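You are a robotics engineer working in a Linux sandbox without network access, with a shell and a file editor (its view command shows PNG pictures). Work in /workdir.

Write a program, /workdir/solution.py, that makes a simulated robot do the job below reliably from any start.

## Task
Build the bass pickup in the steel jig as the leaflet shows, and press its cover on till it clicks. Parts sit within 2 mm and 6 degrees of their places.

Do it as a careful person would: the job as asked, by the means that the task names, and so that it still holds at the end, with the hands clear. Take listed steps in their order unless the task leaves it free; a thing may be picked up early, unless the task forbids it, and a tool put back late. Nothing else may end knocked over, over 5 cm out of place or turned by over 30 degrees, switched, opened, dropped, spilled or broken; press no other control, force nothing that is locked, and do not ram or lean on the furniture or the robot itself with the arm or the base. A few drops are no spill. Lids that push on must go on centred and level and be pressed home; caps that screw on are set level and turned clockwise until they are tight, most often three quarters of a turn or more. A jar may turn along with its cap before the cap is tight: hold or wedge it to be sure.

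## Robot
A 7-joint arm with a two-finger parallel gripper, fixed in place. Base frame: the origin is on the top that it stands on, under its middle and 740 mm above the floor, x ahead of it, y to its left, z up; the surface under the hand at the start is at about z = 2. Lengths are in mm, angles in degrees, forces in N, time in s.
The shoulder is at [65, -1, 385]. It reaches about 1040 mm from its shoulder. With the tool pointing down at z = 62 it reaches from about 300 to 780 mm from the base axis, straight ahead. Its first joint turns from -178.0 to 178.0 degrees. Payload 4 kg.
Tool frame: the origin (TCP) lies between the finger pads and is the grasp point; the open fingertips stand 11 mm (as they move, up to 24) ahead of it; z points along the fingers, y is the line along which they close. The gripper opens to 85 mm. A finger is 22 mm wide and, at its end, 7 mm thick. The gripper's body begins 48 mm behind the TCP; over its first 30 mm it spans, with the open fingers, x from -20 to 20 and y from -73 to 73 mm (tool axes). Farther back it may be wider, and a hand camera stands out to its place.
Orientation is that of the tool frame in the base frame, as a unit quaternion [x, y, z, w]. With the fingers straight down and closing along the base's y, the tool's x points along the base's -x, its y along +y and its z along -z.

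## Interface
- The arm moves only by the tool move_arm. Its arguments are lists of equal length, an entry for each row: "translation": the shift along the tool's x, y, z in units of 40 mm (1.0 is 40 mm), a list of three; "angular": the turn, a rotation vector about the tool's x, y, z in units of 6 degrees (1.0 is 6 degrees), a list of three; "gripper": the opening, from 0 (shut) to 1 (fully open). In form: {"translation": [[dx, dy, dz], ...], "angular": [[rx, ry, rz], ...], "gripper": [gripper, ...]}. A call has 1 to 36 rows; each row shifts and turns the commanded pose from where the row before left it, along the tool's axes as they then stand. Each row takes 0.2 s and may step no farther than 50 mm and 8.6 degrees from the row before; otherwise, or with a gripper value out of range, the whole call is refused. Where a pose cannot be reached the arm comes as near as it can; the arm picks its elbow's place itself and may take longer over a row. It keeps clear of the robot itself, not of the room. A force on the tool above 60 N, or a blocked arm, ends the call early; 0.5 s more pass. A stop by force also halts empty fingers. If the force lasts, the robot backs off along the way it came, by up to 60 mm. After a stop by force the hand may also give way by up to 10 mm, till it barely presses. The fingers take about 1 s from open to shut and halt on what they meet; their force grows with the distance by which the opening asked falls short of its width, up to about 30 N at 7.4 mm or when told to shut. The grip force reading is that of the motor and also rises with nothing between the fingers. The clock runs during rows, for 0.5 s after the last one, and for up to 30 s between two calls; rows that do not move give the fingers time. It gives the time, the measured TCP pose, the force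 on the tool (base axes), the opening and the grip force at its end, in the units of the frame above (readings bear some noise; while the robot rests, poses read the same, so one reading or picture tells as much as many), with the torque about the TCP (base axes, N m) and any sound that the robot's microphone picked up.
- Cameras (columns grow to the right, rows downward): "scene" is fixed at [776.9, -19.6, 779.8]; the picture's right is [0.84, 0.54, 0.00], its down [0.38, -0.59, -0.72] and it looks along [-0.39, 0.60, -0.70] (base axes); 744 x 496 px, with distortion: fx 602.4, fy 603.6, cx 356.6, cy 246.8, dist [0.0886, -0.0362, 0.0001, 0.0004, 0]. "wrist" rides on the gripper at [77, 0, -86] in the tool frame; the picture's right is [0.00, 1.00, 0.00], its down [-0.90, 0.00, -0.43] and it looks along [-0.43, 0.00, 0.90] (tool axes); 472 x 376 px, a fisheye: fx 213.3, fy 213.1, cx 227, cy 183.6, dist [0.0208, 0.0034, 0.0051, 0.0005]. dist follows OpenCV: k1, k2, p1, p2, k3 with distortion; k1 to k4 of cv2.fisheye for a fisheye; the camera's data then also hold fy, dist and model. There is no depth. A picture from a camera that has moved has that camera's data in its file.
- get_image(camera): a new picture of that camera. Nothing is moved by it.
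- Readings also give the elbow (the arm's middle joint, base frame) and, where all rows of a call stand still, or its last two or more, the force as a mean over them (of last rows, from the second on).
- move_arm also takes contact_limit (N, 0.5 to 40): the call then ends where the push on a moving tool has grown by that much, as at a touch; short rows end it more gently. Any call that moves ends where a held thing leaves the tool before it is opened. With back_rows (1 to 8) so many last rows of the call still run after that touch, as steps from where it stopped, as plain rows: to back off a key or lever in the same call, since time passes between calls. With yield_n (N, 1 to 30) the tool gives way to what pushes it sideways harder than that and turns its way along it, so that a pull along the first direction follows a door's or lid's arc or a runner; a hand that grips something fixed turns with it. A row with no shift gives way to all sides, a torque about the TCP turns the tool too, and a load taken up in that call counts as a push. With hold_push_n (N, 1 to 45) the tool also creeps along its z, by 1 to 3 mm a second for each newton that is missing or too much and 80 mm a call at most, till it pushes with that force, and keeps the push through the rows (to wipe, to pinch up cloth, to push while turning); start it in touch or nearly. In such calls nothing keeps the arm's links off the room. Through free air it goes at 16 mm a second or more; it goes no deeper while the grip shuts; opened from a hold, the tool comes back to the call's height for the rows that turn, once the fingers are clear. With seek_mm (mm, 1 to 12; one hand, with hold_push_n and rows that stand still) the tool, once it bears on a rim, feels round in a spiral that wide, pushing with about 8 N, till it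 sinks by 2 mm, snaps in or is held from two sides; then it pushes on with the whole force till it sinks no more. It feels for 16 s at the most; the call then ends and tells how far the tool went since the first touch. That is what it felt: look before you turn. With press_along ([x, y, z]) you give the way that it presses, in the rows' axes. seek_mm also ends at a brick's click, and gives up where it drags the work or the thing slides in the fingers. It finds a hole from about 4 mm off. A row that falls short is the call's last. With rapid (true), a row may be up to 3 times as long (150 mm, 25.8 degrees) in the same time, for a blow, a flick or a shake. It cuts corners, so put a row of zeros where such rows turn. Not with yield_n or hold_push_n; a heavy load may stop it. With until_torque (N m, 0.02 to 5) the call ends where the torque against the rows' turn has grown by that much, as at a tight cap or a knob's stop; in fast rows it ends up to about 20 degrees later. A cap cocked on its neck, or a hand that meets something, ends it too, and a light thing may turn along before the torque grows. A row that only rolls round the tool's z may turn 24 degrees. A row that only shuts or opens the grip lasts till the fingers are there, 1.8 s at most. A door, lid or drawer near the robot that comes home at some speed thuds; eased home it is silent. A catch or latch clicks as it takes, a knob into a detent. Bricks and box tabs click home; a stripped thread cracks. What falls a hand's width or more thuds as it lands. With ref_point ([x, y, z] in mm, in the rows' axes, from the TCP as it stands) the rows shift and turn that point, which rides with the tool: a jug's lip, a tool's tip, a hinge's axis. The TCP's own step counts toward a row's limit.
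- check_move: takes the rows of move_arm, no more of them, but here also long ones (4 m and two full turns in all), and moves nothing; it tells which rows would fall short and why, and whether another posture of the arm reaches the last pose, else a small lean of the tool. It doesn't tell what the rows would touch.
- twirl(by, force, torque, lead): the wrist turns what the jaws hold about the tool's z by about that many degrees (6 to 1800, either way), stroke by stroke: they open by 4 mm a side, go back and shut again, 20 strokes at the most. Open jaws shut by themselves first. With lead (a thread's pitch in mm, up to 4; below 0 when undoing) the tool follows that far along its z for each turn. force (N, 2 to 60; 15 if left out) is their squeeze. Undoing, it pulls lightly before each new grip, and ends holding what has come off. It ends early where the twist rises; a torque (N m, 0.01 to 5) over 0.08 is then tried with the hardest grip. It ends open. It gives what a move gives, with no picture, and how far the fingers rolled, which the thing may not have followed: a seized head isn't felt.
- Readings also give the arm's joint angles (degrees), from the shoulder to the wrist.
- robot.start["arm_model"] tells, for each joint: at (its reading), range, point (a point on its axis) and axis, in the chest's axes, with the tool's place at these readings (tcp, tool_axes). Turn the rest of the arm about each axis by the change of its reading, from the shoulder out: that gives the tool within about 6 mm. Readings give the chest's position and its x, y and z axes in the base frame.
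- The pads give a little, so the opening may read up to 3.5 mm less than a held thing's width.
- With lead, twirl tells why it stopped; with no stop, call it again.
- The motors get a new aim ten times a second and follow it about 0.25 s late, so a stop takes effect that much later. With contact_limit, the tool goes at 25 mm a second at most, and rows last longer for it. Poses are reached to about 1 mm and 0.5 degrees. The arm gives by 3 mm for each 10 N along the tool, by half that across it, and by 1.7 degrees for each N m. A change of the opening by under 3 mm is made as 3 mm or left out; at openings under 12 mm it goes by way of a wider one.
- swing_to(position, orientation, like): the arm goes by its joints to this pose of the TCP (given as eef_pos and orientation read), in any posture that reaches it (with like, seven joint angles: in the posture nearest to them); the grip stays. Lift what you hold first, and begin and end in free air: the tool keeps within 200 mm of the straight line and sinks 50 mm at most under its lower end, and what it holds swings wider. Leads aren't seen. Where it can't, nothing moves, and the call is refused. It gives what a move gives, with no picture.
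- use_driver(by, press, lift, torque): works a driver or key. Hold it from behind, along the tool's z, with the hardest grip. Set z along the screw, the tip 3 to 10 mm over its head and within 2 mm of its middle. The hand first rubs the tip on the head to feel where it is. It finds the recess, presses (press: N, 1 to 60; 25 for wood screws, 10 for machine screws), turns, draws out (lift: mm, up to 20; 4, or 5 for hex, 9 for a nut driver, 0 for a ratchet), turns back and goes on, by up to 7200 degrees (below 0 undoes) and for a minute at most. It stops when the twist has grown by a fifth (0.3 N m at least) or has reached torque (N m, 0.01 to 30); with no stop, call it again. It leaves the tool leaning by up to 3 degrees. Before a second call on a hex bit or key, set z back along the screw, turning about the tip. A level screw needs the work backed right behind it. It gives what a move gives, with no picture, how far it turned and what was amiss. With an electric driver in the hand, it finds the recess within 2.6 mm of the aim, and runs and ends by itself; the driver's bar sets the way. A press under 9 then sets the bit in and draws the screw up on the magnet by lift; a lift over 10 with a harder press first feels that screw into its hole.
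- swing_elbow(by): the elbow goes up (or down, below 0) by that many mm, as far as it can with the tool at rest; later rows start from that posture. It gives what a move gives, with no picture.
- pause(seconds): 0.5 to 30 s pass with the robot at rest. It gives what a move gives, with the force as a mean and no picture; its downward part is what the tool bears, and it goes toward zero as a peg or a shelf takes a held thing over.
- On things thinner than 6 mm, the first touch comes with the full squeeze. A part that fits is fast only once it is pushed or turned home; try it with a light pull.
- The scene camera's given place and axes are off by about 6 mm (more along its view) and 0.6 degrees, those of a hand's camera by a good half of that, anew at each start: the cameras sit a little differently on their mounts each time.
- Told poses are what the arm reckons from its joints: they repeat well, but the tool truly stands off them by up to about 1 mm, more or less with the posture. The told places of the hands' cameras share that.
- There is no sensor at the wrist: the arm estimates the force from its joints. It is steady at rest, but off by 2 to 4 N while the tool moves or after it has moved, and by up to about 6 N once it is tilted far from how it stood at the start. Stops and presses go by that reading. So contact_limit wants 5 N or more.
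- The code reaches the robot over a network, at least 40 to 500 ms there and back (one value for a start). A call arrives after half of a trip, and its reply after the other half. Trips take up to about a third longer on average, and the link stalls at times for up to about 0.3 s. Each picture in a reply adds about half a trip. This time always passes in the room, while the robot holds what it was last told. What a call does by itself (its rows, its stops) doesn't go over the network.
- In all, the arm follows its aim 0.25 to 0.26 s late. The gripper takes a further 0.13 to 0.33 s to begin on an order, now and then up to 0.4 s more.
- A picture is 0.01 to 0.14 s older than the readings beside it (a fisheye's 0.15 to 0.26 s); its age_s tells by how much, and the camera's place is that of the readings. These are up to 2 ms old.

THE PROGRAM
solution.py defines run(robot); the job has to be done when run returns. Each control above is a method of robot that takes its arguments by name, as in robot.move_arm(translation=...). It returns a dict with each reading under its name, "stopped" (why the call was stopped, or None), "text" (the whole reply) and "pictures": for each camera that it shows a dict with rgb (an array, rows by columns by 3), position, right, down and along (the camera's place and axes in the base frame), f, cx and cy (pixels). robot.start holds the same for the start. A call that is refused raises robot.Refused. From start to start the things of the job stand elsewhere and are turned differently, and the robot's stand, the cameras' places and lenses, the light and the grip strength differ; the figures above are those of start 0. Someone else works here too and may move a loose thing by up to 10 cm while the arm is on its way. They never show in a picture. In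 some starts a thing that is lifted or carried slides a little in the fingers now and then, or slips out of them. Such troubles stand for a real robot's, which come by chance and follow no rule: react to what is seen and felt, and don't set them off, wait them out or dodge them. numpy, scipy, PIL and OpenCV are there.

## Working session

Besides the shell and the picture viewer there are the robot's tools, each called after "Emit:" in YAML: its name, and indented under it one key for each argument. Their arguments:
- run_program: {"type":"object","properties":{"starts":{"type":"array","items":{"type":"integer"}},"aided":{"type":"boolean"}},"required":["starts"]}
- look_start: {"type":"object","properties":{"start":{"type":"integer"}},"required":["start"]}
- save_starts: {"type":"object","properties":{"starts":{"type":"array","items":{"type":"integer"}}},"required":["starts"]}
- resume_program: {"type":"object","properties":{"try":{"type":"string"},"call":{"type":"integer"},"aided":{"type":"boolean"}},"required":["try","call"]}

Start 0 reads:
clock: 0.0
eef_pos: [126.1, 404.7, 353.8]
orientation: [0.001, 1.0, 0.001, 0.0]
wrist_force: [0.0, 0.0, 0.0]
moment: [0.0, 0.0, 0.0]
grip_width: 85.2
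grasp_force: 0.0
joint angles: [75.6, 17.0, -6.6, 96.4, 2.1, 66.7, 97.2]
elbow: [96.0, 117.0, 787.1]
chest position: [0.2, -0.1, 385.0]
chest axes: [[1.0, -0.0002, 0.0], [0.0002, 1.0, 0.0], [0.0, 0.0, 1.0]]
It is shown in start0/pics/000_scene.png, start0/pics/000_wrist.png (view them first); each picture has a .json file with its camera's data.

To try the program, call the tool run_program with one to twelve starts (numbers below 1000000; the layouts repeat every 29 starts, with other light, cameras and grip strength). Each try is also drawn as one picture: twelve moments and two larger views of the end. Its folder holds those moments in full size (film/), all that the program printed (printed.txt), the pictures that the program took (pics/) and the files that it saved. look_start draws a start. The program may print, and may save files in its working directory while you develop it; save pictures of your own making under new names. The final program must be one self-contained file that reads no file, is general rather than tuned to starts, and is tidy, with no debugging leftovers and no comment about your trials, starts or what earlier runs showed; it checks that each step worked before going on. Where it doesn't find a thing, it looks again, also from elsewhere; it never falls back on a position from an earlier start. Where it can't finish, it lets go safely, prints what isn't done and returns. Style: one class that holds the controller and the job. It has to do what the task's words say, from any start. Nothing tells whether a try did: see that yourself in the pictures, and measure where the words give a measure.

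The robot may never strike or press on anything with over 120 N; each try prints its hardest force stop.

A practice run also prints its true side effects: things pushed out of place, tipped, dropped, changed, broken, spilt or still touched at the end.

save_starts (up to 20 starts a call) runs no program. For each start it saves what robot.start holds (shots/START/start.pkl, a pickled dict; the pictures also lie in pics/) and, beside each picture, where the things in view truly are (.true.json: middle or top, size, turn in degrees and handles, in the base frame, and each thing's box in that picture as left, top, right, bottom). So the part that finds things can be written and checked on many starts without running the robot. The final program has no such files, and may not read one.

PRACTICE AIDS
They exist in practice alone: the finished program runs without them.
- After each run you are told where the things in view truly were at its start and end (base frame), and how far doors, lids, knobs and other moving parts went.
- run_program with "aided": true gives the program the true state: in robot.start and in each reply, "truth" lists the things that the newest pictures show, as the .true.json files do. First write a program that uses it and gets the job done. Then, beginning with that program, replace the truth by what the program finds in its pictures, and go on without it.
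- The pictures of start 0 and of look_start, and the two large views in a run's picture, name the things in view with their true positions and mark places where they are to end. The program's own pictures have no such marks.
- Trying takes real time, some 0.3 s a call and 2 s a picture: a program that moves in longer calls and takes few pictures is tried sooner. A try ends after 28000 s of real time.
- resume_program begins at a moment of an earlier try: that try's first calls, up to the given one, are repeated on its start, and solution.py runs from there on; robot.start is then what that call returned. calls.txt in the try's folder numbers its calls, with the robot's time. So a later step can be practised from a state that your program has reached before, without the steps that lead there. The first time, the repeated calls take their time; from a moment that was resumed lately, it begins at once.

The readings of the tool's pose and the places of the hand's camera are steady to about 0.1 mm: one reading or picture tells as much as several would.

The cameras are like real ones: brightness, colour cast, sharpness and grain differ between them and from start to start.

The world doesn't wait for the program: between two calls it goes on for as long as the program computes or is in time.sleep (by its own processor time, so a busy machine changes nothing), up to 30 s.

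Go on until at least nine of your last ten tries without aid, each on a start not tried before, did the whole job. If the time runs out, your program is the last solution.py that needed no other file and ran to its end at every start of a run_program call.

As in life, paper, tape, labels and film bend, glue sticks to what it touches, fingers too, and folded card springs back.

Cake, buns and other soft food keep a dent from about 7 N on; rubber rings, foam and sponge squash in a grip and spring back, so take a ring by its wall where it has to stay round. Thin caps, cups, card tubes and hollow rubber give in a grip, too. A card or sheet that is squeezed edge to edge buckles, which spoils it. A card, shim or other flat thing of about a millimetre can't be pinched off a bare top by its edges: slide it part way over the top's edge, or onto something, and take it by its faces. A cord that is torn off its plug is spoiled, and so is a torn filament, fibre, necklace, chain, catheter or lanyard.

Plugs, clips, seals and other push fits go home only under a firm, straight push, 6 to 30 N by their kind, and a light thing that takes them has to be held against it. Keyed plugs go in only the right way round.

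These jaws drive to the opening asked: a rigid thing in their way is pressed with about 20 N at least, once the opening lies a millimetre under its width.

View /workdir/start0/pics/000_scene.png

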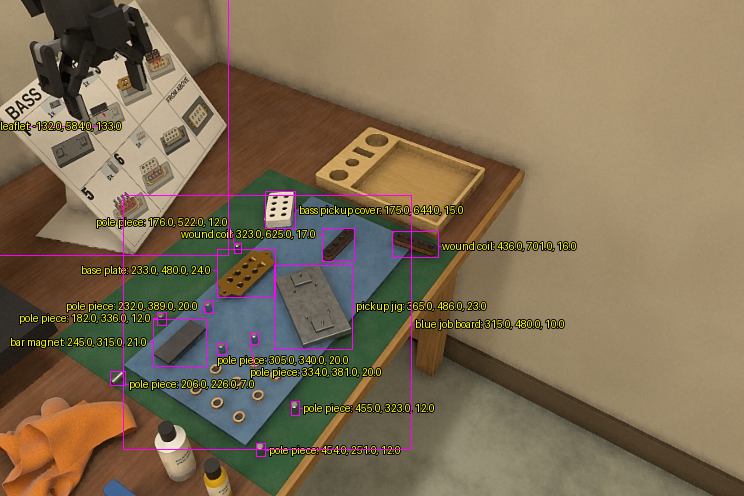

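View /workdir/start0/pics/000_wrist.png

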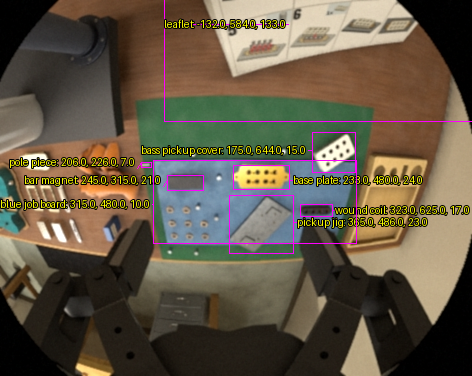

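```bash
cd /workdir; ls -laR . | head -50; for f in start0/pics/*.json; do echo $f; cat $f; echo; done; nproc; free -g; python3 -c "import cv2, scipy, numpy; print(cv2.__version__, scipy.__version__, numpy.__version__)"
```

```text
.:
total 16
drwxr-xr-x  4 agent agent 4096 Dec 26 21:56 .
drwxr-xr-x 22 root  root  4096 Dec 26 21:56 ..
drwxr-xr-x  2 agent agent 4096 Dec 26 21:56 pics
drwxr-xr-x  3 agent agent 4096 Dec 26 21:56 start0

./pics:
total 8
drwxr-xr-x 2 agent agent 4096 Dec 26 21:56 .
drwxr-xr-x 4 agent agent 4096 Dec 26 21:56 ..

./start0:
total 12
drwxr-xr-x 3 agent agent 4096 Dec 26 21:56 .
drwxr-xr-x 4 agent agent 4096 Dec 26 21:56 ..
drwxr-xr-x 2 agent agent 4096 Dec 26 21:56 pics

./start0/pics:
total 780
drwxr-xr-x 2 agent agent   4096 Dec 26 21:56 .
drwxr-xr-x 3 agent agent   4096 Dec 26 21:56 ..
-rw-r--r-- 1 agent agent    270 Jan  1  1970 000_scene.json
-rw-r--r-- 1 agent agent 524512 Jan  1  1970 000_scene.png
-rw-r--r-- 1 agent agent    265 Jan  1  1970 000_wrist.json
-rw-r--r-- 1 agent agent 253115 Jan  1  1970 000_wrist.png
start0/pics/000_scene.json
{"position": [776.9, -19.6, 779.8], "right": [0.8392, 0.5438, 0.0], "down": [0.38, -0.5865, -0.7153], "along": [-0.3889, 0.6003, -0.6988], "f": 602.4, "cx": 356.6, "cy": 246.8, "fy": 603.6, "dist": [0.0886, -0.0362, 0.0001, 0.0004, 0], "model": "radial", "age_s": 0.123}
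start0/pics/000_wrist.json
{"position": [49.2, 404.0, 438.5], "right": [0.001, 1.0, 0.0012], "down": [0.9023, -0.0015, 0.4311], "along": [0.4311, 0.0007, -0.9023], "f": 213.3, "cx": 227.0, "cy": 183.6, "fy": 213.1, "dist": [0.0208, 0.0034, 0.0051, 0.0005], "model": "fisheye", "age_s": 0.199}
2
               total        used        free      shared  buff/cache   available
Mem:               3           0           3           0           0           3
Swap:              0           0           0
4.12.0 1.16.1 2.3.5
```

Emit:
save_starts:
  starts: [0,1,2,3,4,5,6,7,8,9,10,11,12,13,14,15,16,17,18,19]

```text
shots/0: start.pkl, pics/000_scene.true.json, pics/000_wrist.true.json
shots/1: start.pkl, pics/000_scene.true.json, pics/000_wrist.true.json
shots/2: start.pkl, pics/000_scene.true.json, pics/000_wrist.true.json
shots/3: start.pkl, pics/000_scene.true.json, pics/000_wrist.true.json
shots/4: start.pkl, pics/000_scene.true.json, pics/000_wrist.true.json
shots/5: start.pkl, pics/000_scene.true.json, pics/000_wrist.true.json
shots/6: start.pkl, pics/000_scene.true.json, pics/000_wrist.true.json
shots/7: start.pkl, pics/000_scene.true.json, pics/000_wrist.true.json
shots/8: start.pkl, pics/000_scene.true.json, pics/000_wrist.true.json
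shots/9: start.pkl, pics/000_scene.true.json, pics/000_wrist.true.json
shots/10: start.pkl, pics/000_scene.true.json, pics/000_wrist.true.json
shots/11: start.pkl, pics/000_scene.true.json, pics/000_wrist.true.json
shots/12: start.pkl, pics/000_scene.true.json, pics/000_wrist.true.json
shots/13: start.pkl, pics/000_scene.true.json, pics/000_wrist.true.json
shots/14: start.pkl, pics/000_scene.true.json, pics/000_wrist.true.json
shots/15: start.pkl, pics/000_scene.true.json, pics/000_wrist.true.json
shots/16: start.pkl, pics/000_scene.true.json, pics/000_wrist.true.json
shots/17: start.pkl, pics/000_scene.true.json, pics/000_wrist.true.json
shots/18: start.pkl, pics/000_scene.true.json, pics/000_wrist.true.json
shots/19: start.pkl, pics/000_scene.true.json, pics/000_wrist.true.json
```

Emit:
look_start:
  start: 1

```text
clock: 0.0
eef_pos: [465.8, 280.3, 346.3]
orientation: [-0.002, 1.0, 0.0, 0.002]
wrist_force: [0.0, 0.0, 0.0]
moment: [0.0, 0.0, 0.0]
grip_width: 85.2
grasp_force: 0.1
joint angles: [22.1, 29.3, -20.1, 80.7, 10.3, 71.7, 137.2]
elbow: [251.0, 71.0, 753.0]
chest position: [0.2, -0.0, 384.8]
chest axes: [[1.0, -0.0002, 0.0], [0.0002, 1.0, 0.0], [0.0, 0.0, 1.0]]
pictures: runs/002_start1/pics/000_scene.png, runs/002_start1/pics/000_wrist.png
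```

```bash
cd /workdir; cat shots/0/pics/000_scene.true.json; echo; cat shots/0/pics/000_wrist.true.json | head -c 1500; echo; python3 -c "
import pickle
d=pickle.load(open('shots/0/start.pkl','rb'))
for k,v in d.items():
    if k=='pictures':
        for c,p in v.items(): print(c,{a:(b if a!='rgb' else b.shape) for a,b in p.items()})
    else: print(k,v)
"; ls -R runs
```

```text
{"time_s": 0.0, "things": [{"name": "pickup jig", "centre": [365.0, 486.0, 23.0], "size": [150.0, 80.0, 26.0], "yaw": 146.0, "tilt": 0, "foot_top_z": [10.0, 36.0], "box": [274, 265, 352, 349]}, {"name": "bar magnet", "centre": [245.0, 315.0, 21.0], "size": [76.0, 32.0, 6.0], "yaw": 90.0, "tilt": 0, "foot_top_z": [18.0, 24.0], "box": [153, 319, 206, 366]}, {"name": "base plate", "centre": [233.0, 480.0, 24.0], "size": [122.0, 52.0, 12.0], "yaw": 90.0, "tilt": 0, "foot_top_z": [18.0, 30.0], "box": [217, 249, 275, 297]}, {"name": "wound coil", "centre": [436.0, 701.0, 16.0], "size": [83.0, 21.0, 13.0], "yaw": 17.0, "tilt": 11, "foot_top_z": [1.0, 30.0], "box": [392, 231, 438, 257]}, {"name": "wound coil", "centre": [323.0, 625.0, 17.0], "size": [83.0, 21.0, 13.0], "yaw": 89.0, "tilt": 0, "foot_top_z": [10.0, 23.0], "box": [322, 228, 354, 261]}, {"name": "pole piece", "centre": [305.0, 340.0, 20.0], "size": [10.0, 10.0, 20.0], "yaw": 25.0, "tilt": 0, "foot_top_z": [10.0, 30.0], "box": [217, 343, 226, 354]}, {"name": "pole piece", "centre": [182.0, 336.0, 12.0], "size": [10.0, 10.0, 20.0], "yaw": 28.0, "tilt": 0, "foot_top_z": [2.0, 22.0], "box": [157, 312, 166, 325]}, {"name": "pole piece", "centre": [334.0, 381.0, 20.0], "size": [10.0, 10.0, 20.0], "yaw": -100.0, "tilt": 0, "foot_top_z": [10.0, 30.0], "box": [250, 332, 258, 344]}, {"name": "pole piece", "centre": [455.0, 323.0, 12.0], "size": [10.0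, 10.0, 20.0], "yaw": -50.0, "tilt": 0, "foot_top_z": [2.0, 22.0], "box": [291, 401, 299, 415]}, {"name": "pole piece", "centre": [232.0, 389.0, 20.0], "size": [10.0, 10.0, 20.0], "yaw": 140.0, "tilt": 0, "foot_top_z": [10.0, 30.0], "box": [204, 301, 213, 313]}, {"name": "pole piece", "centre": [206.0, 226.0, 7.0], "size": [10.0, 10.0, 20.0], "yaw": -178.0, "tilt": 90, "foot_top_z": [1.0, 12.0], "box": [110, 371, 125, 385]}, {"name": "pole piece", "centre": [176.0, 522.0, 12.0], "size": [10.0, 10.0, 20.0], "yaw": 165.0, "tilt": 0, "foot_top_z": [2.0, 22.0], "box": [234, 243, 241, 253]}, {"name": "pole piece", "centre": [454.0, 251.0, 12.0], "size": [10.0, 10.0, 20.0], "yaw": 80.0, "tilt": 0, "foot_top_z": [2.0, 22.0], "box": [256, 443, 265, 456]}, {"name": "bass pickup cover", "centre": [175.0, 644.0, 15.0], "size": [90.0, 48.0, 16.0], "yaw": -57.0, "tilt": 7, "foot_top_z": [2.0, 29.0], "box": [265, 191, 295, 228]}, {"name": "blue job board", "centre": [315.0, 480.0, 10.0], "size": [470.0, 235.0, 16.0], "yaw": 90.0, "tilt": 0, "foot_top_z": [2.0, 18.0], "box": [123, 195, 411, 449]}, {"name": "leaflet", "centre": [-132.0, 584.0, 133.0], "size": [420.0, 193.0, 265.0], "yaw": 109.0, "tilt": 0, "foot_top_z": [0.0, 265.0], "box": [-9, -3, 228, 255]}]}
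{"time_s": 0.0, "things": [{"name": "pickup jig", "centre": [365.0, 486.0, 23.0], "size": [150.0, 80.0, 26.0], "yaw": 146.0, "tilt": 0, "foot_top_z": [10.0, 36.0], "box": [229, 195, 293, 253]}, {"name": "bar magnet", "centre": [245.0, 315.0, 21.0], "size": [76.0, 32.0, 6.0], "yaw": 90.0, "tilt": 0, "foot_top_z": [18.0, 24.0], "box": [167, 175, 203, 190]}, {"name": "base plate", "centre": [233.0, 480.0, 24.0], "size": [122.0, 52.0, 12.0], "yaw": 90.0, "tilt": 0, "foot_top_z": [18.0, 30.0], "box": [233, 165, 289, 189]}, {"name": "wound coil", "centre": [436.0, 701.0, 16.0], "size": [83.0, 21.0, 13.0], "yaw": 17.0, "tilt": 11, "foot_top_z": [1.0, 30.0]}, {"name": "wound coil", "centre": [323.0, 625.0, 17.0], "size": [83.0, 21.0, 13.0], "yaw": 89.0, "tilt": 0, "foot_top_z": [10.0, 23.0], "box": [300, 204, 332, 216]}, {"name": "pole piece", "centre": [305.0, 340.0, 20.0], "size": [10.0, 10.0, 20.0], "yaw": 25.0, "tilt": 0, "foot_top_z": [10.0, 30.0]}, {"name": "pole piece", "centre": [182.0, 336.0, 12.0], "size": [10.0, 10.0, 20.0], "yaw": 28.0, "tilt": 0, "foot_top_z": [2.0, 22.0]}, {"name": "pole piece", "centre": [334.0, 381.0, 20.0], "size": [10.0, 10.0, 20.0], "yaw": -100.0, "tilt": 0, "foot_top_z": [10.0, 30.0]}, {"name": "pole piece", "centre": [455.0, 323.0, 12.0], "size": [10.0, 10.0, 20.0], "yaw": -50.0, "tilt": 0, "foot_top_z": [2.0, 22.0]}, {"name": "pole piece", "centre": [232.0, 389.0, 20.0], "size": [10.0, 10.0, 20.0], "yaw": 140.0, "tilt": 0, "foot_top_z": [10.0, 3
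stopped None
text clock: 0.0
eef_pos: [126.1, 404.7, 353.8]
orientation: [0.001, 1.0, 0.001, 0.0]
wrist_force: [0.0, 0.0, 0.0]
moment: [0.0, 0.0, 0.0]
grip_width: 85.2
grasp_force: 0.0
joint angles: [75.6, 17.0, -6.6, 96.4, 2.1, 66.7, 97.2]
elbow: [96.0, 117.0, 787.1]
chest position: [0.2, -0.1, 385.0]
chest axes: [[1.0, -0.0002, 0.0], [0.0002, 1.0, 0.0], [0.0, 0.0, 1.0]]
clock 0.0
eef_pos [126.1, 404.7, 353.8]
orientation [0.001, 1.0, 0.001, 0.0]
wrist_force [0.0, 0.0, 0.0]
moment [0.0, 0.0, 0.0]
grip_width 85.2
grasp_force 0.0
joint angles [75.6, 17.0, -6.6, 96.4, 2.1, 66.7, 97.2]
elbow [96.0, 117.0, 787.1]
chest position [0.2, -0.1, 385.0]
chest axes [[1.0, -0.0002, 0.0], [0.0002, 1.0, 0.0], [0.0, 0.0, 1.0]]
scene {'position': array([776.9, -19.6, 779.8]), 'right': array([0.8392, 0.5438, 0.    ]), 'down': array([ 0.38  , -0.5865, -0.7153]), 'along': array([-0.3889,  0.6003, -0.6988]), 'f': 602.4, 'cx': 356.6, 'cy': 246.8, 'fy': 603.6, 'dist': array([ 0.0886, -0.0362,  0.0001,  0.0004,  0.    ]), 'model': 'radial', 'age_s': 0.123, 'rgb': (496, 744, 3)}
wrist {'position': array([ 49.2, 404. , 438.5]), 'right': array([0.001 , 1.    , 0.0012]), 'down': array([ 0.9023, -0.0015,  0.4311]), 'along': array([ 4.311e-01,  7.000e-04, -9.023e-01]), 'f': 213.3, 'cx': 227.0, 'cy': 183.6, 'fy': 213.1, 'dist': array([0.0208, 0.0034, 0.0051, 0.0005]), 'model': 'fisheye', 'age_s': 0.199, 'rgb': (376, 472, 3)}
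arm_model {'at': [75.6, 16.98, -6.55, 96.43, 2.1, 66.65, 97.23], 'range': [[-175.0, 175.0], [-126.0, 126.0], [-175.0, 175.0], [2.0, 145.0], [-175.0, 175.0], [-117.0, 117.0], [-175.0, 175.0]], 'point': [[60.0, 0.0, -128.3], [65.2, -1.3, 0.0], [86.7, 56.6, 201.2], [95.6, 117.0, 402.7], [113.7, 307.8, 320.5], [125.9, 404.3, 278.6], [125.8, 404.5, 111.2]], 'axis': [[0.0, 0.0, 1.0], [-0.9686, 0.2488, 0.0], [-0.0726, -0.2828, -0.9564], [-0.9894, 0.1414, 0.0333], [-0.1169, -0.9111, 0.3953], [-0.9919, 0.1271, -0.0003], [-0.0005, -0.001, 1.0]], 'slides': [False, False, False, False, False, False, False], 'tcp': [125.9, 404.7, -30.9], 'tool_axes': [[-1.0, 0.0012, -0.0005], [0.0012, 1.0, 0.001], [0.0005, 0.001, -1.0]]}
runs:
002_start1

runs/002_start1:
pics

runs/002_start1/pics:
000_scene.json
000_scene.png
000_wrist.json
000_wrist.png
```

View /workdir/runs/002_start1/pics/000_scene.png

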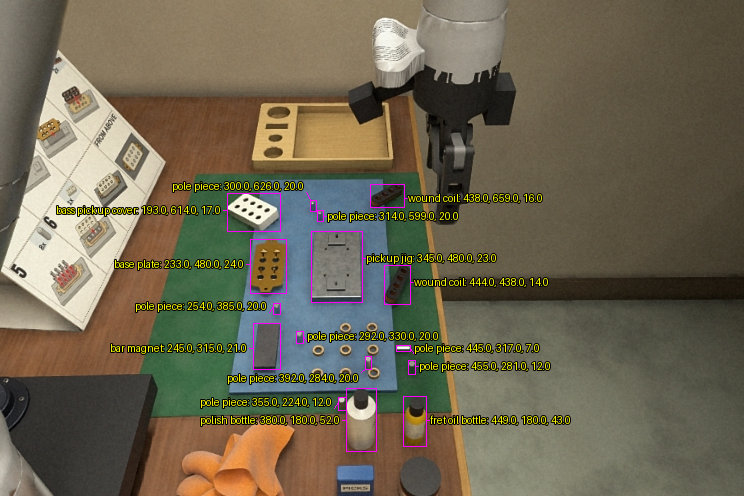

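Emit:
save_starts:
  starts: [20,21,22,23,24,25,26,27,28]

```text
shots/20: start.pkl, pics/000_scene.true.json, pics/000_wrist.true.json
shots/21: start.pkl, pics/000_scene.true.json, pics/000_wrist.true.json
shots/22: start.pkl, pics/000_scene.true.json, pics/000_wrist.true.json
shots/23: start.pkl, pics/000_scene.true.json, pics/000_wrist.true.json
shots/24: start.pkl, pics/000_scene.true.json, pics/000_wrist.true.json
shots/25: start.pkl, pics/000_scene.true.json, pics/000_wrist.true.json
shots/26: start.pkl, pics/000_scene.true.json, pics/000_wrist.true.json
shots/27: start.pkl, pics/000_scene.true.json, pics/000_wrist.true.json
shots/28: start.pkl, pics/000_scene.true.json, pics/000_wrist.true.json
```

```bash
cd /workdir; python3 -c "
import json,pickle
for s in range(29):
    d=pickle.load(open(f'shots/{s}/start.pkl','rb'))
    print('==',s,d['eef_pos'],d['orientation'], 'scene',d['pictures']['scene']['position'], d['pictures']['scene']['f'], d['pictures']['wrist']['f'], d['pictures']['scene']['rgb'].shape, d['pictures']['wrist']['rgb'].shape, d['chest position'])
    seen=set()
    rows=[]
    for c in ('scene','wrist'):
        t=json.load(open(f'shots/{s}/pics/000_{c}.true.json'))
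        for th in t['things']:
            k=(th['name'],tuple(th['centre']))
            if k in seen: continue
            seen.add(k); rows.append(th)
    pp=[th for th in rows if th['name']=='pole piece']
    for th in rows:
        if th['name']!='pole piece': print('  ',th['name'],[int(x) for x in th['centre']],int(th['yaw']),'tilt',th['tilt'], end=';')
    print()
    print('   poles',[(tuple(int(x) for x in th['centre']),th['tilt']) for th in pp])
"
```

```text
== 0 [126.1, 404.7, 353.8] [0.001, 1.0, 0.001, 0.0] scene [776.9 -19.6 779.8] 602.4 213.3 (496, 744, 3) (376, 472, 3) [0.2, -0.1, 385.0]
   pickup jig [365, 486, 23] 146 tilt 0;   bar magnet [245, 315, 21] 90 tilt 0;   base plate [233, 480, 24] 90 tilt 0;   wound coil [436, 701, 16] 17 tilt 11;   wound coil [323, 625, 17] 89 tilt 0;   bass pickup cover [175, 644, 15] -57 tilt 7;   blue job board [315, 480, 10] 90 tilt 0;   leaflet [-132, 584, 133] 109 tilt 0;
   poles [((305, 340, 20), 0), ((182, 336, 12), 0), ((334, 381, 20), 0), ((455, 323, 12), 0), ((232, 389, 20), 0), ((206, 226, 7), 90), ((176, 522, 12), 0), ((454, 251, 12), 0)]
== 1 [465.8, 280.3, 346.3] [-0.002, 1.0, 0.0, 0.002] scene [ 367.2 -221.5  751.7] 613.0 213.3 (496, 744, 3) (376, 472, 3) [0.2, -0.0, 384.8]
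   pickup jig [345, 480, 23] 90 tilt 0;   bar magnet [245, 315, 21] 90 tilt 0;   base plate [233, 480, 24] 90 tilt 0;   wound coil [438, 659, 16] 46 tilt 13;   wound coil [444, 438, 14] 68 tilt 15;   bass pickup cover [193, 614, 17] 139 tilt 9;   fret oil bottle [449, 180, 43] 90 tilt 0;   polish bottle [380, 180, 52] 90 tilt 0;
   poles [((254, 385, 20), 0), ((455, 281, 12), 0), ((445, 317, 7), 90), ((292, 330, 20), 0), ((314, 599, 20), 0), ((300, 626, 20), 0), ((392, 284, 20), 0), ((355, 224, 12), 0)]
== 2 [478.3, -230.2, 357.8] [-0.003, 1.0, -0.001, 0.002] scene [ 537.8  -68.4 1063.8] 642.3 213.3 (496, 744, 3) (376, 472, 3) [-0.0, 0.1, 384.7]
   pickup jig [548, 131, 23] 45 tilt 0;   bar magnet [361, 85, 21] 45 tilt 0;   base plate [425, 215, 21] 121 tilt 12;   wound coil [778, 212, 14] -91 tilt 9;   wound coil [654, 101, 15] -69 tilt 10;   bass pickup cover [677, 311, 18] -28 tilt 0;   fret oil bottle [409, -155, 43] 45 tilt 0;   wax jar [356, -208, 25] 45 tilt 0;
   poles [((554, -10, 12), 0), ((324, 108, 20), 0), ((310, 45, 20), 0), ((379, 158, 20), 0), ((576, 8, 12), 0), ((541, 261, 20), 0), ((367, 30, 20), 0), ((461, -17, 20), 0)]
== 3 [493.5, -32.4, 353.7] [0.002, 1.0, 0.0, 0.001] scene [570.6 857.  938.3] 616.6 213.3 (496, 744, 3) (376, 472, 3) [0.1, 0.1, 384.7]
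   pickup jig [445, 430, 23] 90 tilt 0;   bar magnet [345, 265, 21] 90 tilt 0;   base plate [352, 494, 22] -99 tilt 5;   wound coil [547, 395, 14] -47 tilt 10;   wound coil [437, 572, 17] 48 tilt 0;   bass pickup cover [537, 618, 17] 149 tilt 9;   pick tin [472, 55, 30] 90 tilt 0;   wax jar [549, 55, 25] 90 tilt 0;
   poles [((281, 186, 12), 0), ((337, 204, 20), 0), ((420, 207, 20), 0), ((379, 260, 20), 0), ((550, 302, 12), 0), ((307, 581, 20), 0), ((391, 317, 20), 0), ((277, 405, 12), 0)]
== 4 [2.5, 494.8, 287.4] [0.0, 1.0, 0.0, -0.001] scene [647.5 -65.4 830.3] 619.4 213.3 (496, 744, 3) (376, 472, 3) [0.0, -0.1, 384.9]
   pickup jig [529, 472, 23] -24 tilt 0;   bar magnet [345, 265, 21] 90 tilt 0;   base plate [362, 470, 23] 176 tilt 8;   wound coil [526, 635, 17] 14 tilt 0;   wound coil [410, 659, 17] -168 tilt 0;   bass pickup cover [296, 623, 18] -163 tilt 9;   leaflet [-14, 521, 133] 72 tilt 0;
   poles [((284, 182, 12), 0), ((499, 357, 20), 0), ((543, 215, 12), 0), ((447, 378, 20), 0), ((403, 296, 20), 0), ((531, 350, 20), 0), ((434, 286, 20), 0), ((315, 565, 20), 0)]
== 5 [351.7, 386.3, 269.5] [0.001, 1.0, 0.0, 0.0] scene [ 455.  -244.8  643.3] 620.6 213.3 (496, 744, 3) (376, 472, 3) [0.1, 0.0, 384.8]
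   pickup jig [463, 473, 23] 127 tilt 0;   bar magnet [295, 315, 21] 90 tilt 0;   base plate [233, 485, 14] 176 tilt 6;   wound coil [504, 654, 14] 143 tilt 8;   wound coil [357, 669, 17] -32 tilt 0;   bass pickup cover [246, 673, 18] 136 tilt 10;   blue job board [365, 480, 10] 90 tilt 0;   polish bottle [430, 180, 52] 90 tilt 0;
   poles [((232, 265, 12), 0), ((326, 530, 20), 0), ((502, 337, 12), 0), ((233, 340, 12), 0), ((281, 402, 20), 0), ((348, 567, 20), 0), ((353, 421, 20), 0), ((456, 602, 20), 0)]
== 6 [517.7, 291.5, 298.1] [0.0, 1.0, 0.0, 0.0] scene [994.3 863.8 598.6] 675.1 213.3 (496, 744, 3) (376, 472, 3) [-0.1, -0.1, 384.9]
   pickup jig [395, 480, 23] 90 tilt 0;   bar magnet [295, 315, 21] 90 tilt 0;   base plate [421, 274, 22] -89 tilt 0;   wound coil [476, 592, 17] -166 tilt 0;   wound coil [406, 667, 17] -142 tilt 0;   bass pickup cover [279, 639, 18] -178 tilt 0;   fret oil bottle [499, 180, 43] 90 tilt 0;   polish bottle [430, 180, 52] 90 tilt 0;
   poles [((386, 353, 20), 0), ((226, 396, 12), 0), ((255, 257, 20), 0), ((461, 466, 20), 0), ((227, 482, 12), 0), ((361, 361, 20), 0), ((503, 439, 12), 0), ((297, 382, 20), 0)]
== 7 [33.5, 485.7, 257.8] [0.0, 1.0, 0.0, 0.0] scene [747.9 -76.9 746.3] 673.1 213.3 (496, 744, 3) (376, 472, 3) [0.1, 0.1, 384.6]
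   pickup jig [435, 418, 23] 78 tilt 8;   bar magnet [245, 265, 21] 90 tilt 0;   base plate [210, 414, 21] -11 tilt 9;   wound coil [446, 643, 12] 90 tilt 90;   wound coil [188, 571, 14] 105 tilt 18;   bass pickup cover [326, 611, 18] 86 tilt 0;   leaflet [-66, 448, 133] 91 tilt 0;   blue job board [315, 430, 10] 90 tilt 0;
   poles [((427, 306, 20), 0), ((231, 196, 20), 0), ((390, 535, 20), 0), ((369, 171, 12), 0), ((302, 303, 20), 0), ((209, 329, 20), 0), ((177, 326, 12), 0), ((177, 493, 12), 0)]
== 8 [508.3, 48.5, 307.9] [0.0, 1.0, 0.0, 0.001] scene [658.5 917.1 945.5] 675.1 213.3 (496, 744, 3) (376, 472, 3) [0.1, 0.0, 384.7]
   pickup jig [445, 480, 23] 90 tilt 0;   bar magnet [345, 315, 21] 90 tilt 0;   base plate [312, 464, 21] 2 tilt 11;   wound coil [548, 560, 14] 6 tilt 8;   wound coil [529, 703, 17] -147 tilt 0;   bass pickup cover [340, 669, 18] 25 tilt 0;   pick tin [472, 105, 30] 90 tilt 0;   wax jar [549, 105, 25] 90 tilt 0;
   poles [((421, 379, 20), 0), ((380, 372, 20), 0), ((286, 377, 12), 0), ((545, 420, 7), 90), ((424, 341, 20), 0), ((310, 587, 20), 0), ((459, 233, 7), 90), ((474, 326, 20), 0)]
== 9 [224.6, 401.1, 349.9] [0.0, 1.0, 0.001, 0.0] scene [ 482.7 -139.5  743.7] 634.2 213.3 (496, 744, 3) (376, 472, 3) [0.1, -0.0, 384.9]
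   pickup jig [345, 480, 23] 90 tilt 0;   bar magnet [245, 315, 21] 90 tilt 0;   base plate [206, 507, 22] 48 tilt 16;   wound coil [429, 700, 17] -66 tilt 0;   wound coil [449, 597, 14] 56 tilt 11;   bass pickup cover [182, 670, 16] -121 tilt 8;   blue job board [315, 480, 10] 90 tilt 0;   leaflet [-54, 520, 133] 91 tilt 0;
   poles [((327, 358, 20), 0), ((385, 230, 12), 0), ((394, 375, 20), 0), ((330, 580, 20), 0), ((306, 312, 20), 0), ((207, 377, 20), 0), ((216, 232, 12), 0), ((245, 629, 20), 0)]
== 10 [306.5, 403.6, 329.8] [0.0, 1.0, 0.0, 0.0] scene [ 699.  -203.2  664.9] 674.0 213.3 (496, 744, 3) (376, 472, 3) [0.1, 0.0, 384.7]
   pickup jig [445, 480, 23] 90 tilt 0;   bar magnet [345, 315, 21] 90 tilt 0;   base plate [288, 527, 19] 158 tilt 10;   wound coil [522, 650, 17] -57 tilt 0;   wound coil [302, 690, 17] -114 tilt 0;   bass pickup cover [438, 663, 18] -106 tilt 0;   blue job board [415, 480, 10] 90 tilt 0;   polish bottle [480, 180, 52] 90 tilt 0;
   poles [((554, 356, 12), 0), ((546, 499, 7), 90), ((447, 324, 20), 0), ((520, 432, 20), 0), ((543, 303, 12), 0), ((317, 390, 20), 0), ((378, 553, 20), 0), ((407, 265, 20), 0)]
== 11 [430.3, 176.0, 308.1] [0.0, 1.0, 0.001, 0.002] scene [957.7 872.9 706.7] 667.4 213.3 (496, 744, 3) (376, 472, 3) [0.1, -0.0, 384.8]
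   pickup jig [466, 462, 23] -3 tilt 0;   bar magnet [295, 365, 21] 90 tilt 0;   base plate [246, 524, 18] 84 tilt 19;   wound coil [478, 733, 17] 43 tilt 0;   wound coil [395, 695, 17] 90 tilt 0;   bass pickup cover [304, 629, 18] 4 tilt 0;   polish bottle [430, 230, 52] 90 tilt 0;   pick tin [422, 155, 30] 90 tilt 0;
   poles [((456, 572, 20), 0), ((427, 549, 20), 0), ((339, 388, 20), 0), ((500, 542, 12), 0), ((234, 430, 7), 90), ((235, 370, 7), 90), ((334, 437, 20), 0), ((451, 317, 21), 25)]
== 12 [366.9, 224.8, 311.9] [0.0, 1.0, 0.0, 0.0] scene [ 658.7  571.  1036.3] 643.0 213.3 (496, 744, 3) (376, 472, 3) [-0.1, 0.2, 385.0]
   pickup jig [421, 519, 23] 90 tilt 0;   bar magnet [345, 365, 21] 90 tilt 0;   base plate [292, 523, 18] -29 tilt 10;   wound coil [311, 618, 17] -2 tilt 0;   wound coil [490, 674, 17] -169 tilt 0;   bass pickup cover [288, 718, 17] 37 tilt 8;   polish bottle [480, 230, 52] 90 tilt 0;Traceback (most recent call last):
  File "<string>", line 16, in <module>
    if th['name']!='pole piece': print('  ',th['name'],[int(x) for x in th['centre']],int(th['yaw']),'tilt',th['tilt'], end=';')
                                                                                          ~~^^^^^^^
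KeyError: 'yaw'
```

```bash
cd /workdir; mkdir -p tmp; python3 -c "
import cv2,numpy as np
for g in range(3):
    ims=[cv2.imread(f'shots/{s}/pics/000_scene.png') for s in range(g*6,g*6+6)]
    ims=[cv2.resize(i,(744,496)) for i in ims]
    cv2.imwrite(f'tmp/sheet{g}.png',np.vstack([np.hstack(ims[i:i+2]) for i in (0,2,4)]))
"
```

```text
(no output)
```

```bash
cd /workdir; python3 -c "
import json,pickle
for s in range(12,29):
    d=pickle.load(open(f'shots/{s}/start.pkl','rb'))
    print('==',s,d['eef_pos'],'scene',d['pictures']['scene']['position'], d['pictures']['scene']['f'])
    seen=set()
    rows=[]
    for c in ('scene','wrist'):
        t=json.load(open(f'shots/{s}/pics/000_{c}.true.json'))
        for th in t['things']:
            k=(th['name'],tuple(th['centre']))
            if k in seen: continue
            seen.add(k); rows.append(th)
    pp=[th for th in rows if th['name']=='pole piece']
    for th in rows:
        if th['name']!='pole piece': print('  ',th['name'],[int(x) for x in th['centre']],th.get('yaw'),'t',th.get('tilt'), end=';')
    print()
    print('   poles',[(tuple(int(x) for x in th['centre']),th.get('tilt')) for th in pp])
"
```

```text
== 12 [366.9, 224.8, 311.9] scene [ 658.7  571.  1036.3] 643.0
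   pickup jig [421, 519, 23] 90.0 t 0;   bar magnet [345, 365, 21] 90.0 t 0;   base plate [292, 523, 18] -29.0 t 10;   wound coil [311, 618, 17] -2.0 t 0;   wound coil [490, 674, 17] -169.0 t 0;   bass pickup cover [288, 718, 17] 37.0 t 8;   polish bottle [480, 230, 52] 90.0 t 0;   orange duster [330, 168, 22] None t None;
   poles [((525, 599, 20), 0), ((504, 271, 12), 0), ((559, 284, 12), 0), ((554, 541, 12), 0), ((447, 288, 12), 0), ((283, 408, 12), 0), ((397, 385, 20), 0), ((527, 479, 20), 0)]
== 13 [-87.9, 451.1, 349.4] scene [762.  170.3 880.5] 648.3
   pickup jig [348, 611, 23] -89.0 t 0;   bar magnet [245, 415, 21] 90.0 t 0;   base plate [258, 589, 23] -95.0 t 13;   wound coil [449, 516, 9] -99.0 t 0;   wound coil [419, 673, 17] -97.0 t 0;   bass pickup cover [323, 781, 18] -166.0 t 0;   leaflet [-148, 685, 133] 100.0 t 0;
   poles [((356, 332, 7), 90), ((182, 560, 12), 0), ((203, 459, 20), 0), ((176, 658, 12), 0), ((215, 490, 20), 0), ((287, 471, 20), 0), ((186, 355, 12), 0), ((329, 725, 20), 0)]
== 14 [537.6, 177.2, 283.4] scene [ 419.8 -170.7  760.1] 653.6
   pickup jig [395, 430, 23] 90.0 t 0;   bar magnet [295, 265, 21] 90.0 t 0;   base plate [268, 443, 24] 52.0 t 0;   wound coil [307, 557, 17] -2.0 t 0;   wound coil [287, 646, 17] -144.0 t 0;   bass pickup cover [497, 381, 16] -128.0 t 8;   fret oil bottle [499, 130, 43] 90.0 t 0;   polish bottle [430, 130, 52] 90.0 t 0;
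   poles [((504, 258, 12), 0), ((331, 311, 20), 0), ((501, 645, 12), 0), ((254, 297, 20), 0), ((378, 298, 20), 0), ((456, 313, 20), 0), ((278, 180, 7), 90), ((321, 173, 12), 0)]
== 15 [92.6, 467.3, 313.6] scene [945.3  17.5 681. ] 675.1
   pickup jig [395, 530, 23] 90.0 t 0;   bar magnet [295, 365, 21] 90.0 t 0;   base plate [283, 530, 24] 90.0 t 0;   wound coil [497, 631, 12] -89.0 t 90;   wound coil [369, 653, 17] -12.0 t 0;   bass pickup cover [262, 690, 18] 159.0 t 0;   leaflet [-74, 601, 133] 104.0 t 0;   blue job board [365, 530, 10] 90.0 t 0;
   poles [((474, 513, 20), 0), ((336, 516, 20), 0), ((419, 415, 20), 0), ((503, 411, 12), 0), ((226, 447, 12), 0), ((354, 272, 12), 0), ((316, 452, 20), 0), ((307, 424, 20), 0)]
== 16 [341.8, 422.7, 322.1] scene [499.9 -51.1 784.8] 675.1
   pickup jig [412, 559, 23] -52.0 t 0;   bar magnet [245, 415, 21] 90.0 t 0;   base plate [288, 543, 16] -89.0 t 0;   wound coil [376, 681, 17] 20.0 t 0;   wound coil [194, 575, 16] 50.0 t 14;   bass pickup cover [290, 760, 18] -159.0 t 0;   polish bottle [380, 280, 52] 90.0 t 0;   fret oil bottle [449, 280, 43] 90.0 t 0;
   poles [((227, 329, 12), 0), ((179, 479, 12), 0), ((431, 747, 20), 0), ((176, 393, 12), 0), ((176, 664, 12), 0), ((389, 321, 12), 0), ((325, 449, 20), 0), ((449, 421, 12), 0)]
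== 17 [340.0, 264.7, 338.4] scene [ 461.6 -523.5  815.9] 661.2
   pickup jig [689, 60, 23] 45.0 t 0;   bar magnet [502, 14, 21] 45.0 t 0;   base plate [641, 223, 18] -81.0 t 9;   wound coil [833, 62, 14] -156.0 t 14;   wound coil [884, 165, 17] -97.0 t 0;   bass pickup cover [794, 230, 18] 154.0 t 0;   leaflet [408, 490, 133] 38.0 t 0;
   poles [((693, -79, 7), 90), ((793, 10, 12), 0), ((545, -9, 20), 0), ((561, -136, 20), 0), ((530, -59, 20), 0), ((728, 175, 20), 0), ((737, -42, 12), 0), ((489, -89, 7), 90)]
== 18 [187.9, 509.9, 269.8] scene [ 805.3 -142.8  654.9] 675.1
   pickup jig [395, 530, 23] 90.0 t 0;   bar magnet [295, 365, 21] 90.0 t 0;   base plate [260, 486, 22] -88.0 t 25;   wound coil [504, 728, 14] -151.0 t 8;   wound coil [395, 695, 17] 90.0 t 0;   bass pickup cover [315, 695, 18] 90.0 t 0;   blue job board [365, 530, 10] 90.0 t 0;   leaflet [-103, 656, 133] 107.0 t 0;
   poles [((495, 321, 7), 90), ((328, 272, 12), 0), ((299, 631, 20), 0), ((466, 550, 20), 0), ((333, 600, 20), 0), ((329, 346, 20), 0), ((371, 403, 20), 0), ((504, 525, 12), 0)]
== 19 [424.7, 166.0, 285.4] scene [943.2  83.9 831.3] 651.7
   pickup jig [469, 502, 23] -171.0 t 0;   bar magnet [295, 365, 21] 90.0 t 0;   base plate [226, 468, 12] -91.0 t 10;   wound coil [495, 700, 14] 67.0 t 14;   wound coil [335, 641, 17] 126.0 t 0;   bass pickup cover [227, 685, 16] 8.0 t 7;   polish bottle [430, 230, 52] 90.0 t 0;   pick tin [422, 155, 30] 90.0 t 0;
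   poles [((433, 276, 12), 0), ((340, 393, 20), 0), ((461, 605, 20), 0), ((308, 488, 20), 0), ((423, 323, 20), 0), ((349, 495, 20), 0), ((500, 295, 12), 0), ((249, 624, 20), 0)]
== 20 [323.1, 379.4, 334.3] scene [ 392.5 -139.4  691.4] 675.1
   pickup jig [413, 604, 23] 46.0 t 0;   bar magnet [245, 415, 21] 90.0 t 0;   base plate [192, 628, 19] -177.0 t 13;   wound coil [400, 745, 17] 90.0 t 0;   wound coil [308, 728, 17] 23.0 t 0;   bass pickup cover [176, 731, 15] 110.0 t 8;   polish bottle [380, 280, 52] 90.0 t 0;   fret oil bottle [449, 280, 43] 90.0 t 0;
   poles [((288, 474, 20), 0), ((202, 521, 20), 0), ((453, 429, 12), 0), ((222, 323, 12), 0), ((184, 567, 12), 0), ((402, 332, 7), 90), ((211, 419, 20), 0), ((334, 330, 7), 90)]
== 21 [459.7, 157.3, 291.8] scene [764.2  89.  854.5] 675.1
   pickup jig [345, 580, 23] 90.0 t 0;   bar magnet [245, 415, 21] 90.0 t 0;   base plate [233, 580, 24] 90.0 t 0;   wound coil [442, 667, 15] 175.0 t 9;   wound coil [375, 805, 17] 178.0 t 0;   bass pickup cover [254, 785, 18] 76.0 t 0;   wax jar [449, 205, 25] 90.0 t 0;   pick tin [372, 205, 30] 90.0 t 0;
   poles [((248, 349, 20), 0), ((295, 427, 20), 0), ((180, 555, 12), 0), ((354, 473, 20), 0), ((420, 607, 20), 0), ((443, 366, 12), 0), ((320, 461, 20), 0), ((269, 674, 20), 0)]
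== 22 [194.1, 507.6, 272.1] scene [ 478.7 -148.1  745.2] 617.9
   pickup jig [422, 573, 23] -2.0 t 0;   bar magnet [295, 365, 21] 90.0 t 0;   base plate [234, 460, 15] -3.0 t 6;   wound coil [487, 672, 16] -46.0 t 13;   wound coil [378, 730, 17] -61.0 t 0;   bass pickup cover [273, 578, 18] 11.0 t 0;   blue job board [365, 530, 10] 90.0 t 0;   leaflet [-84, 612, 133] 77.0 t 0;
   poles [((338, 425, 20), 0), ((298, 279, 12), 0), ((331, 725, 20), 0), ((359, 634, 20), 0), ((478, 400, 20), 0), ((477, 501, 20), 0), ((350, 275, 12), 0), ((313, 651, 20), 0)]
== 23 [565.9, 61.3, 271.8] scene [888.1 -10.5 844.7] 659.1
   pickup jig [445, 430, 23] 90.0 t 0;   bar magnet [345, 265, 21] 90.0 t 0;   base plate [333, 430, 24] 90.0 t 0;   wound coil [449, 569, 17] 134.0 t 0;   wound coil [547, 485, 14] -14.0 t 9;   bass pickup cover [278, 593, 15] -99.0 t 9;   fret oil bottle [549, 130, 43] 90.0 t 0;   wax jar [549, 55, 25] 90.0 t 0;
   poles [((414, 238, 20), 0), ((280, 443, 12), 0), ((530, 345, 20), 0), ((388, 528, 20), 0), ((279, 509, 12), 0), ((547, 258, 12), 0), ((358, 199, 20), 0), ((377, 330, 20), 0)]
== 24 [231.0, 380.1, 293.4] scene [767.2  37.4 770.8] 675.1
   pickup jig [345, 530, 23] 90.0 t 0;   bar magnet [245, 365, 21] 90.0 t 0;   base plate [178, 511, 18] -23.0 t 9;   wound coil [441, 555, 15] 140.0 t 11;   wound coil [183, 639, 14] 165.0 t 9;   bass pickup cover [389, 711, 18] 82.0 t 0;   polish bottle [380, 230, 52] 90.0 t 0;   blue job board [315, 530, 10] 90.0 t 0;
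   poles [((240, 289, 12), 0), ((412, 444, 20), 0), ((354, 284, 12), 0), ((254, 446, 20), 0), ((224, 577, 20), 0), ((290, 430, 20), 0), ((180, 356, 12), 0), ((323, 415, 20), 0)]
== 25 [386.1, 174.0, 300.5] scene [ 464.5  373.2 1012.8] 629.2
   pickup jig [366, 553, 23] -124.0 t 0;   bar magnet [245, 365, 21] 90.0 t 0;   base plate [196, 560, 19] -40.0 t 15;   wound coil [400, 695, 17] 90.0 t 0;   wound coil [334, 748, 17] 93.0 t 0;   bass pickup cover [246, 716, 18] 93.0 t 0;   polish bottle [380, 230, 52] 90.0 t 0;   pick tin [372, 155, 30] 90.0 t 0;
   poles [((341, 444, 20), 0), ((198, 439, 20), 0), ((283, 346, 20), 0), ((429, 413, 20), 0), ((397, 445, 20), 0), ((388, 272, 12), 0), ((198, 410, 20), 0), ((371, 407, 20), 0)]
== 26 [28.3, 428.6, 354.1] scene [697.   17.  837.6] 567.3
   pickup jig [430, 502, 23] -102.0 t 0;   bar magnet [295, 365, 21] 90.0 t 0;   base plate [283, 530, 24] 90.0 t 0;   wound coil [489, 693, 15] -134.0 t 12;   wound coil [367, 720, 17] 152.0 t 0;   bass pickup cover [260, 723, 18] 141.0 t 0;   leaflet [-54, 615, 133] 78.0 t 0;
   poles [((348, 458, 20), 0), ((341, 403, 20), 0), ((333, 604, 20), 0), ((253, 357, 20), 0), ((479, 317, 20), 0), ((230, 569, 12), 0), ((346, 283, 12), 0), ((373, 337, 20), 0)]
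== 27 [261.6, 380.8, 323.8] scene [ 732.4 -294.2  639.4] 675.1
   pickup jig [429, 405, 23] 115.0 t 0;   bar magnet [345, 265, 21] 90.0 t 0;   base plate [294, 398, 18] -120.0 t 16;   wound coil [527, 572, 17] 110.0 t 0;   wound coil [448, 633, 17] -101.0 t 0;   bass pickup cover [323, 546, 18] -149.0 t 0;   blue job board [415, 430, 10] 90.0 t 0;   leaflet [-48, 527, 133] 87.0 t 0;
   poles [((276, 312, 12), 0), ((513, 173, 12), 0), ((551, 303, 12), 0), ((471, 520, 20), 0), ((432, 217, 20), 0), ((426, 567, 20), 0), ((387, 236, 20), 0), ((548, 385, 12), 0)]
== 28 [-91.8, 450.6, 294.3] scene [640.6 -78.4 610.1] 618.5
   pickup jig [345, 580, 23] 90.0 t 0;   bar magnet [245, 415, 21] 90.0 t 0;   base plate [234, 536, 23] 62.0 t 8;   wound coil [194, 813, 16] -21.0 t 11;   wound coil [195, 709, 16] -67.0 t 20;   bass pickup cover [298, 772, 18] 115.0 t 0;   leaflet [-89, 550, 133] 86.0 t 0;
   poles [((314, 357, 20), 0), ((338, 674, 20), 0), ((185, 453, 7), 90), ((259, 328, 12), 0), ((416, 531, 20), 0), ((427, 493, 20), 0), ((428, 587, 20), 0), ((449, 368, 12), 0)]
```

View /workdir/tmp/sheet0.png

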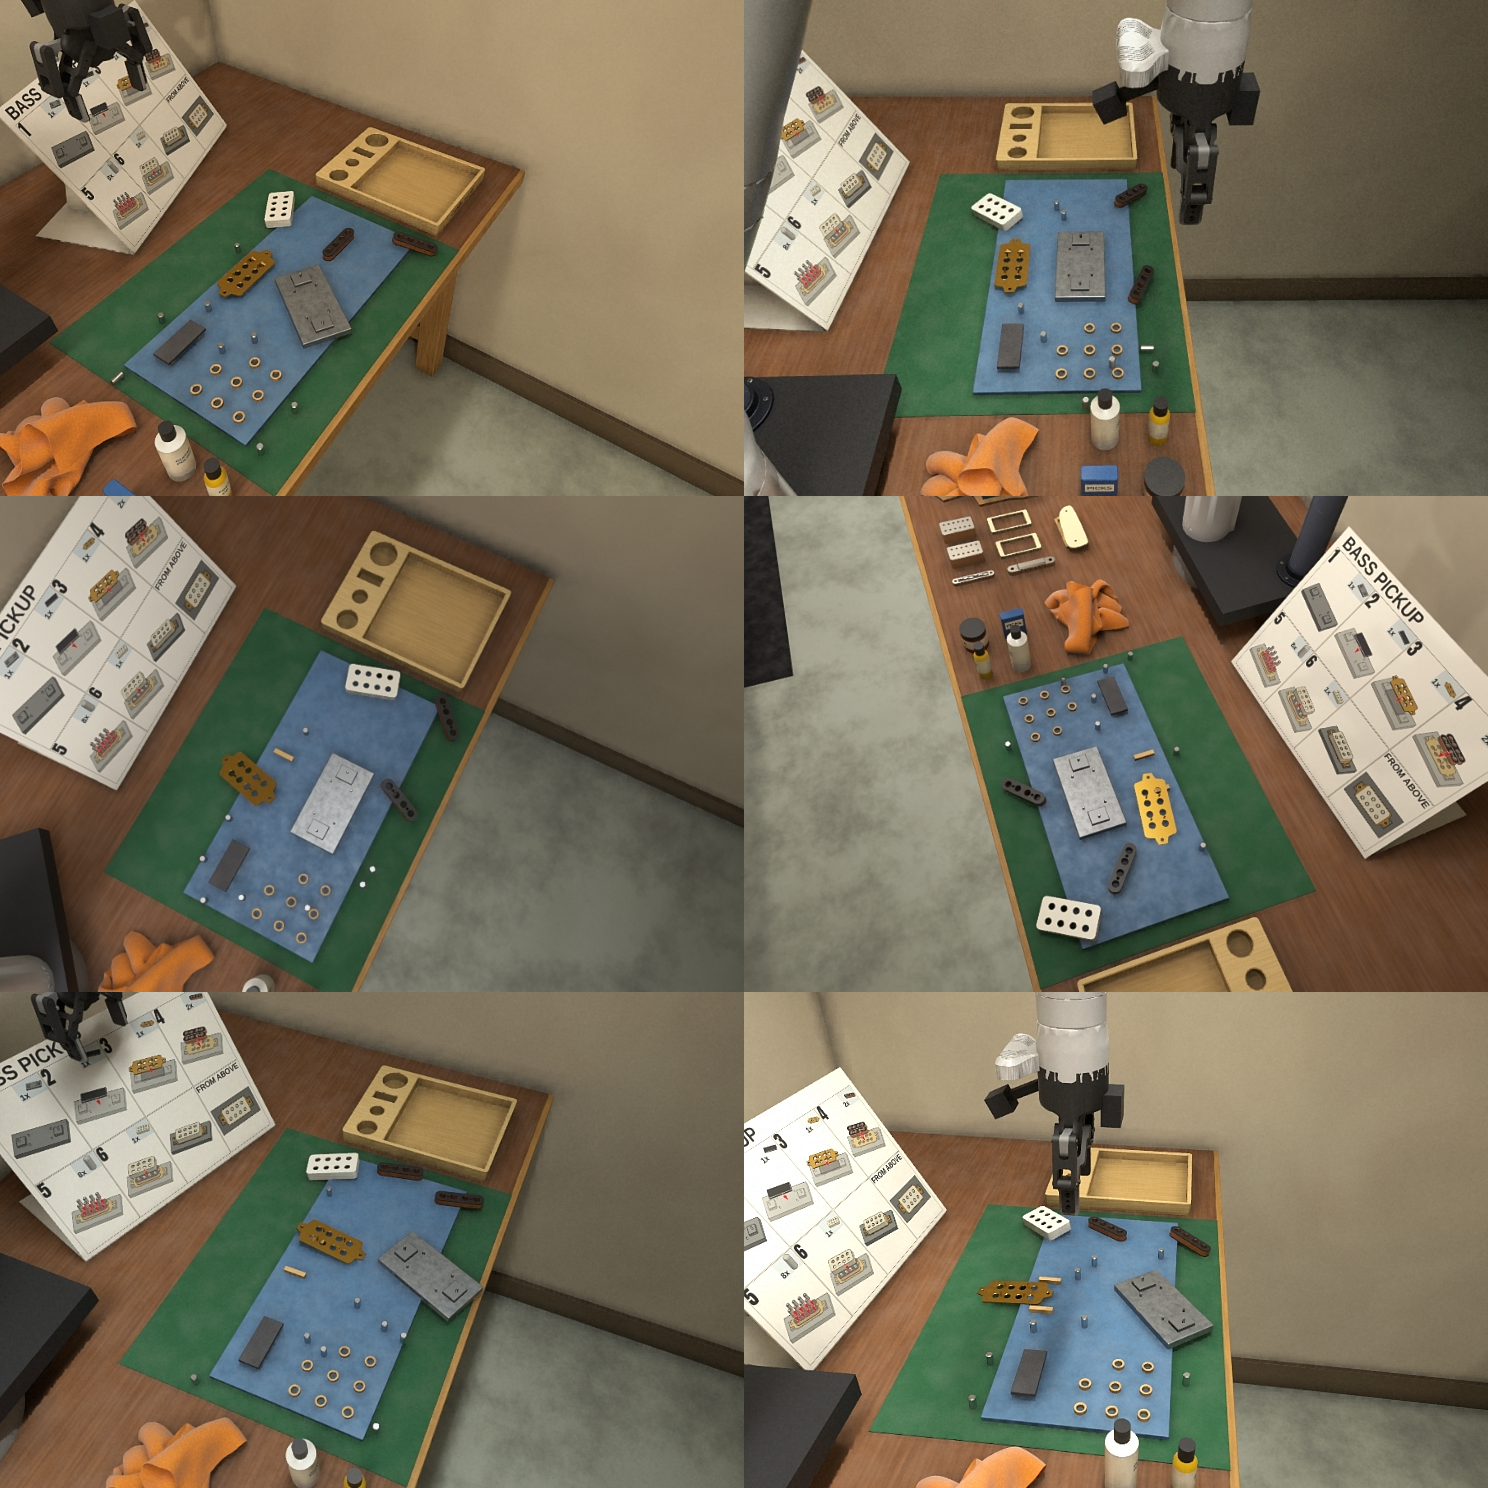

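```bash
cd /workdir; python3 -c "
import cv2,numpy as np
a=cv2.imread('shots/4/pics/000_scene.png')[0:280,0:300]
b=cv2.imread('shots/3/pics/000_scene.png')[20:370,480:744]
a=cv2.resize(a,None,fx=4,fy=4,interpolation=cv2.INTER_CUBIC)
cv2.imwrite('tmp/l1.png',a)
cv2.imwrite('tmp/l2.png',cv2.resize(b,None,fx=4,fy=4,interpolation=cv2.INTER_CUBIC))
"
```

```text
(no output)
```

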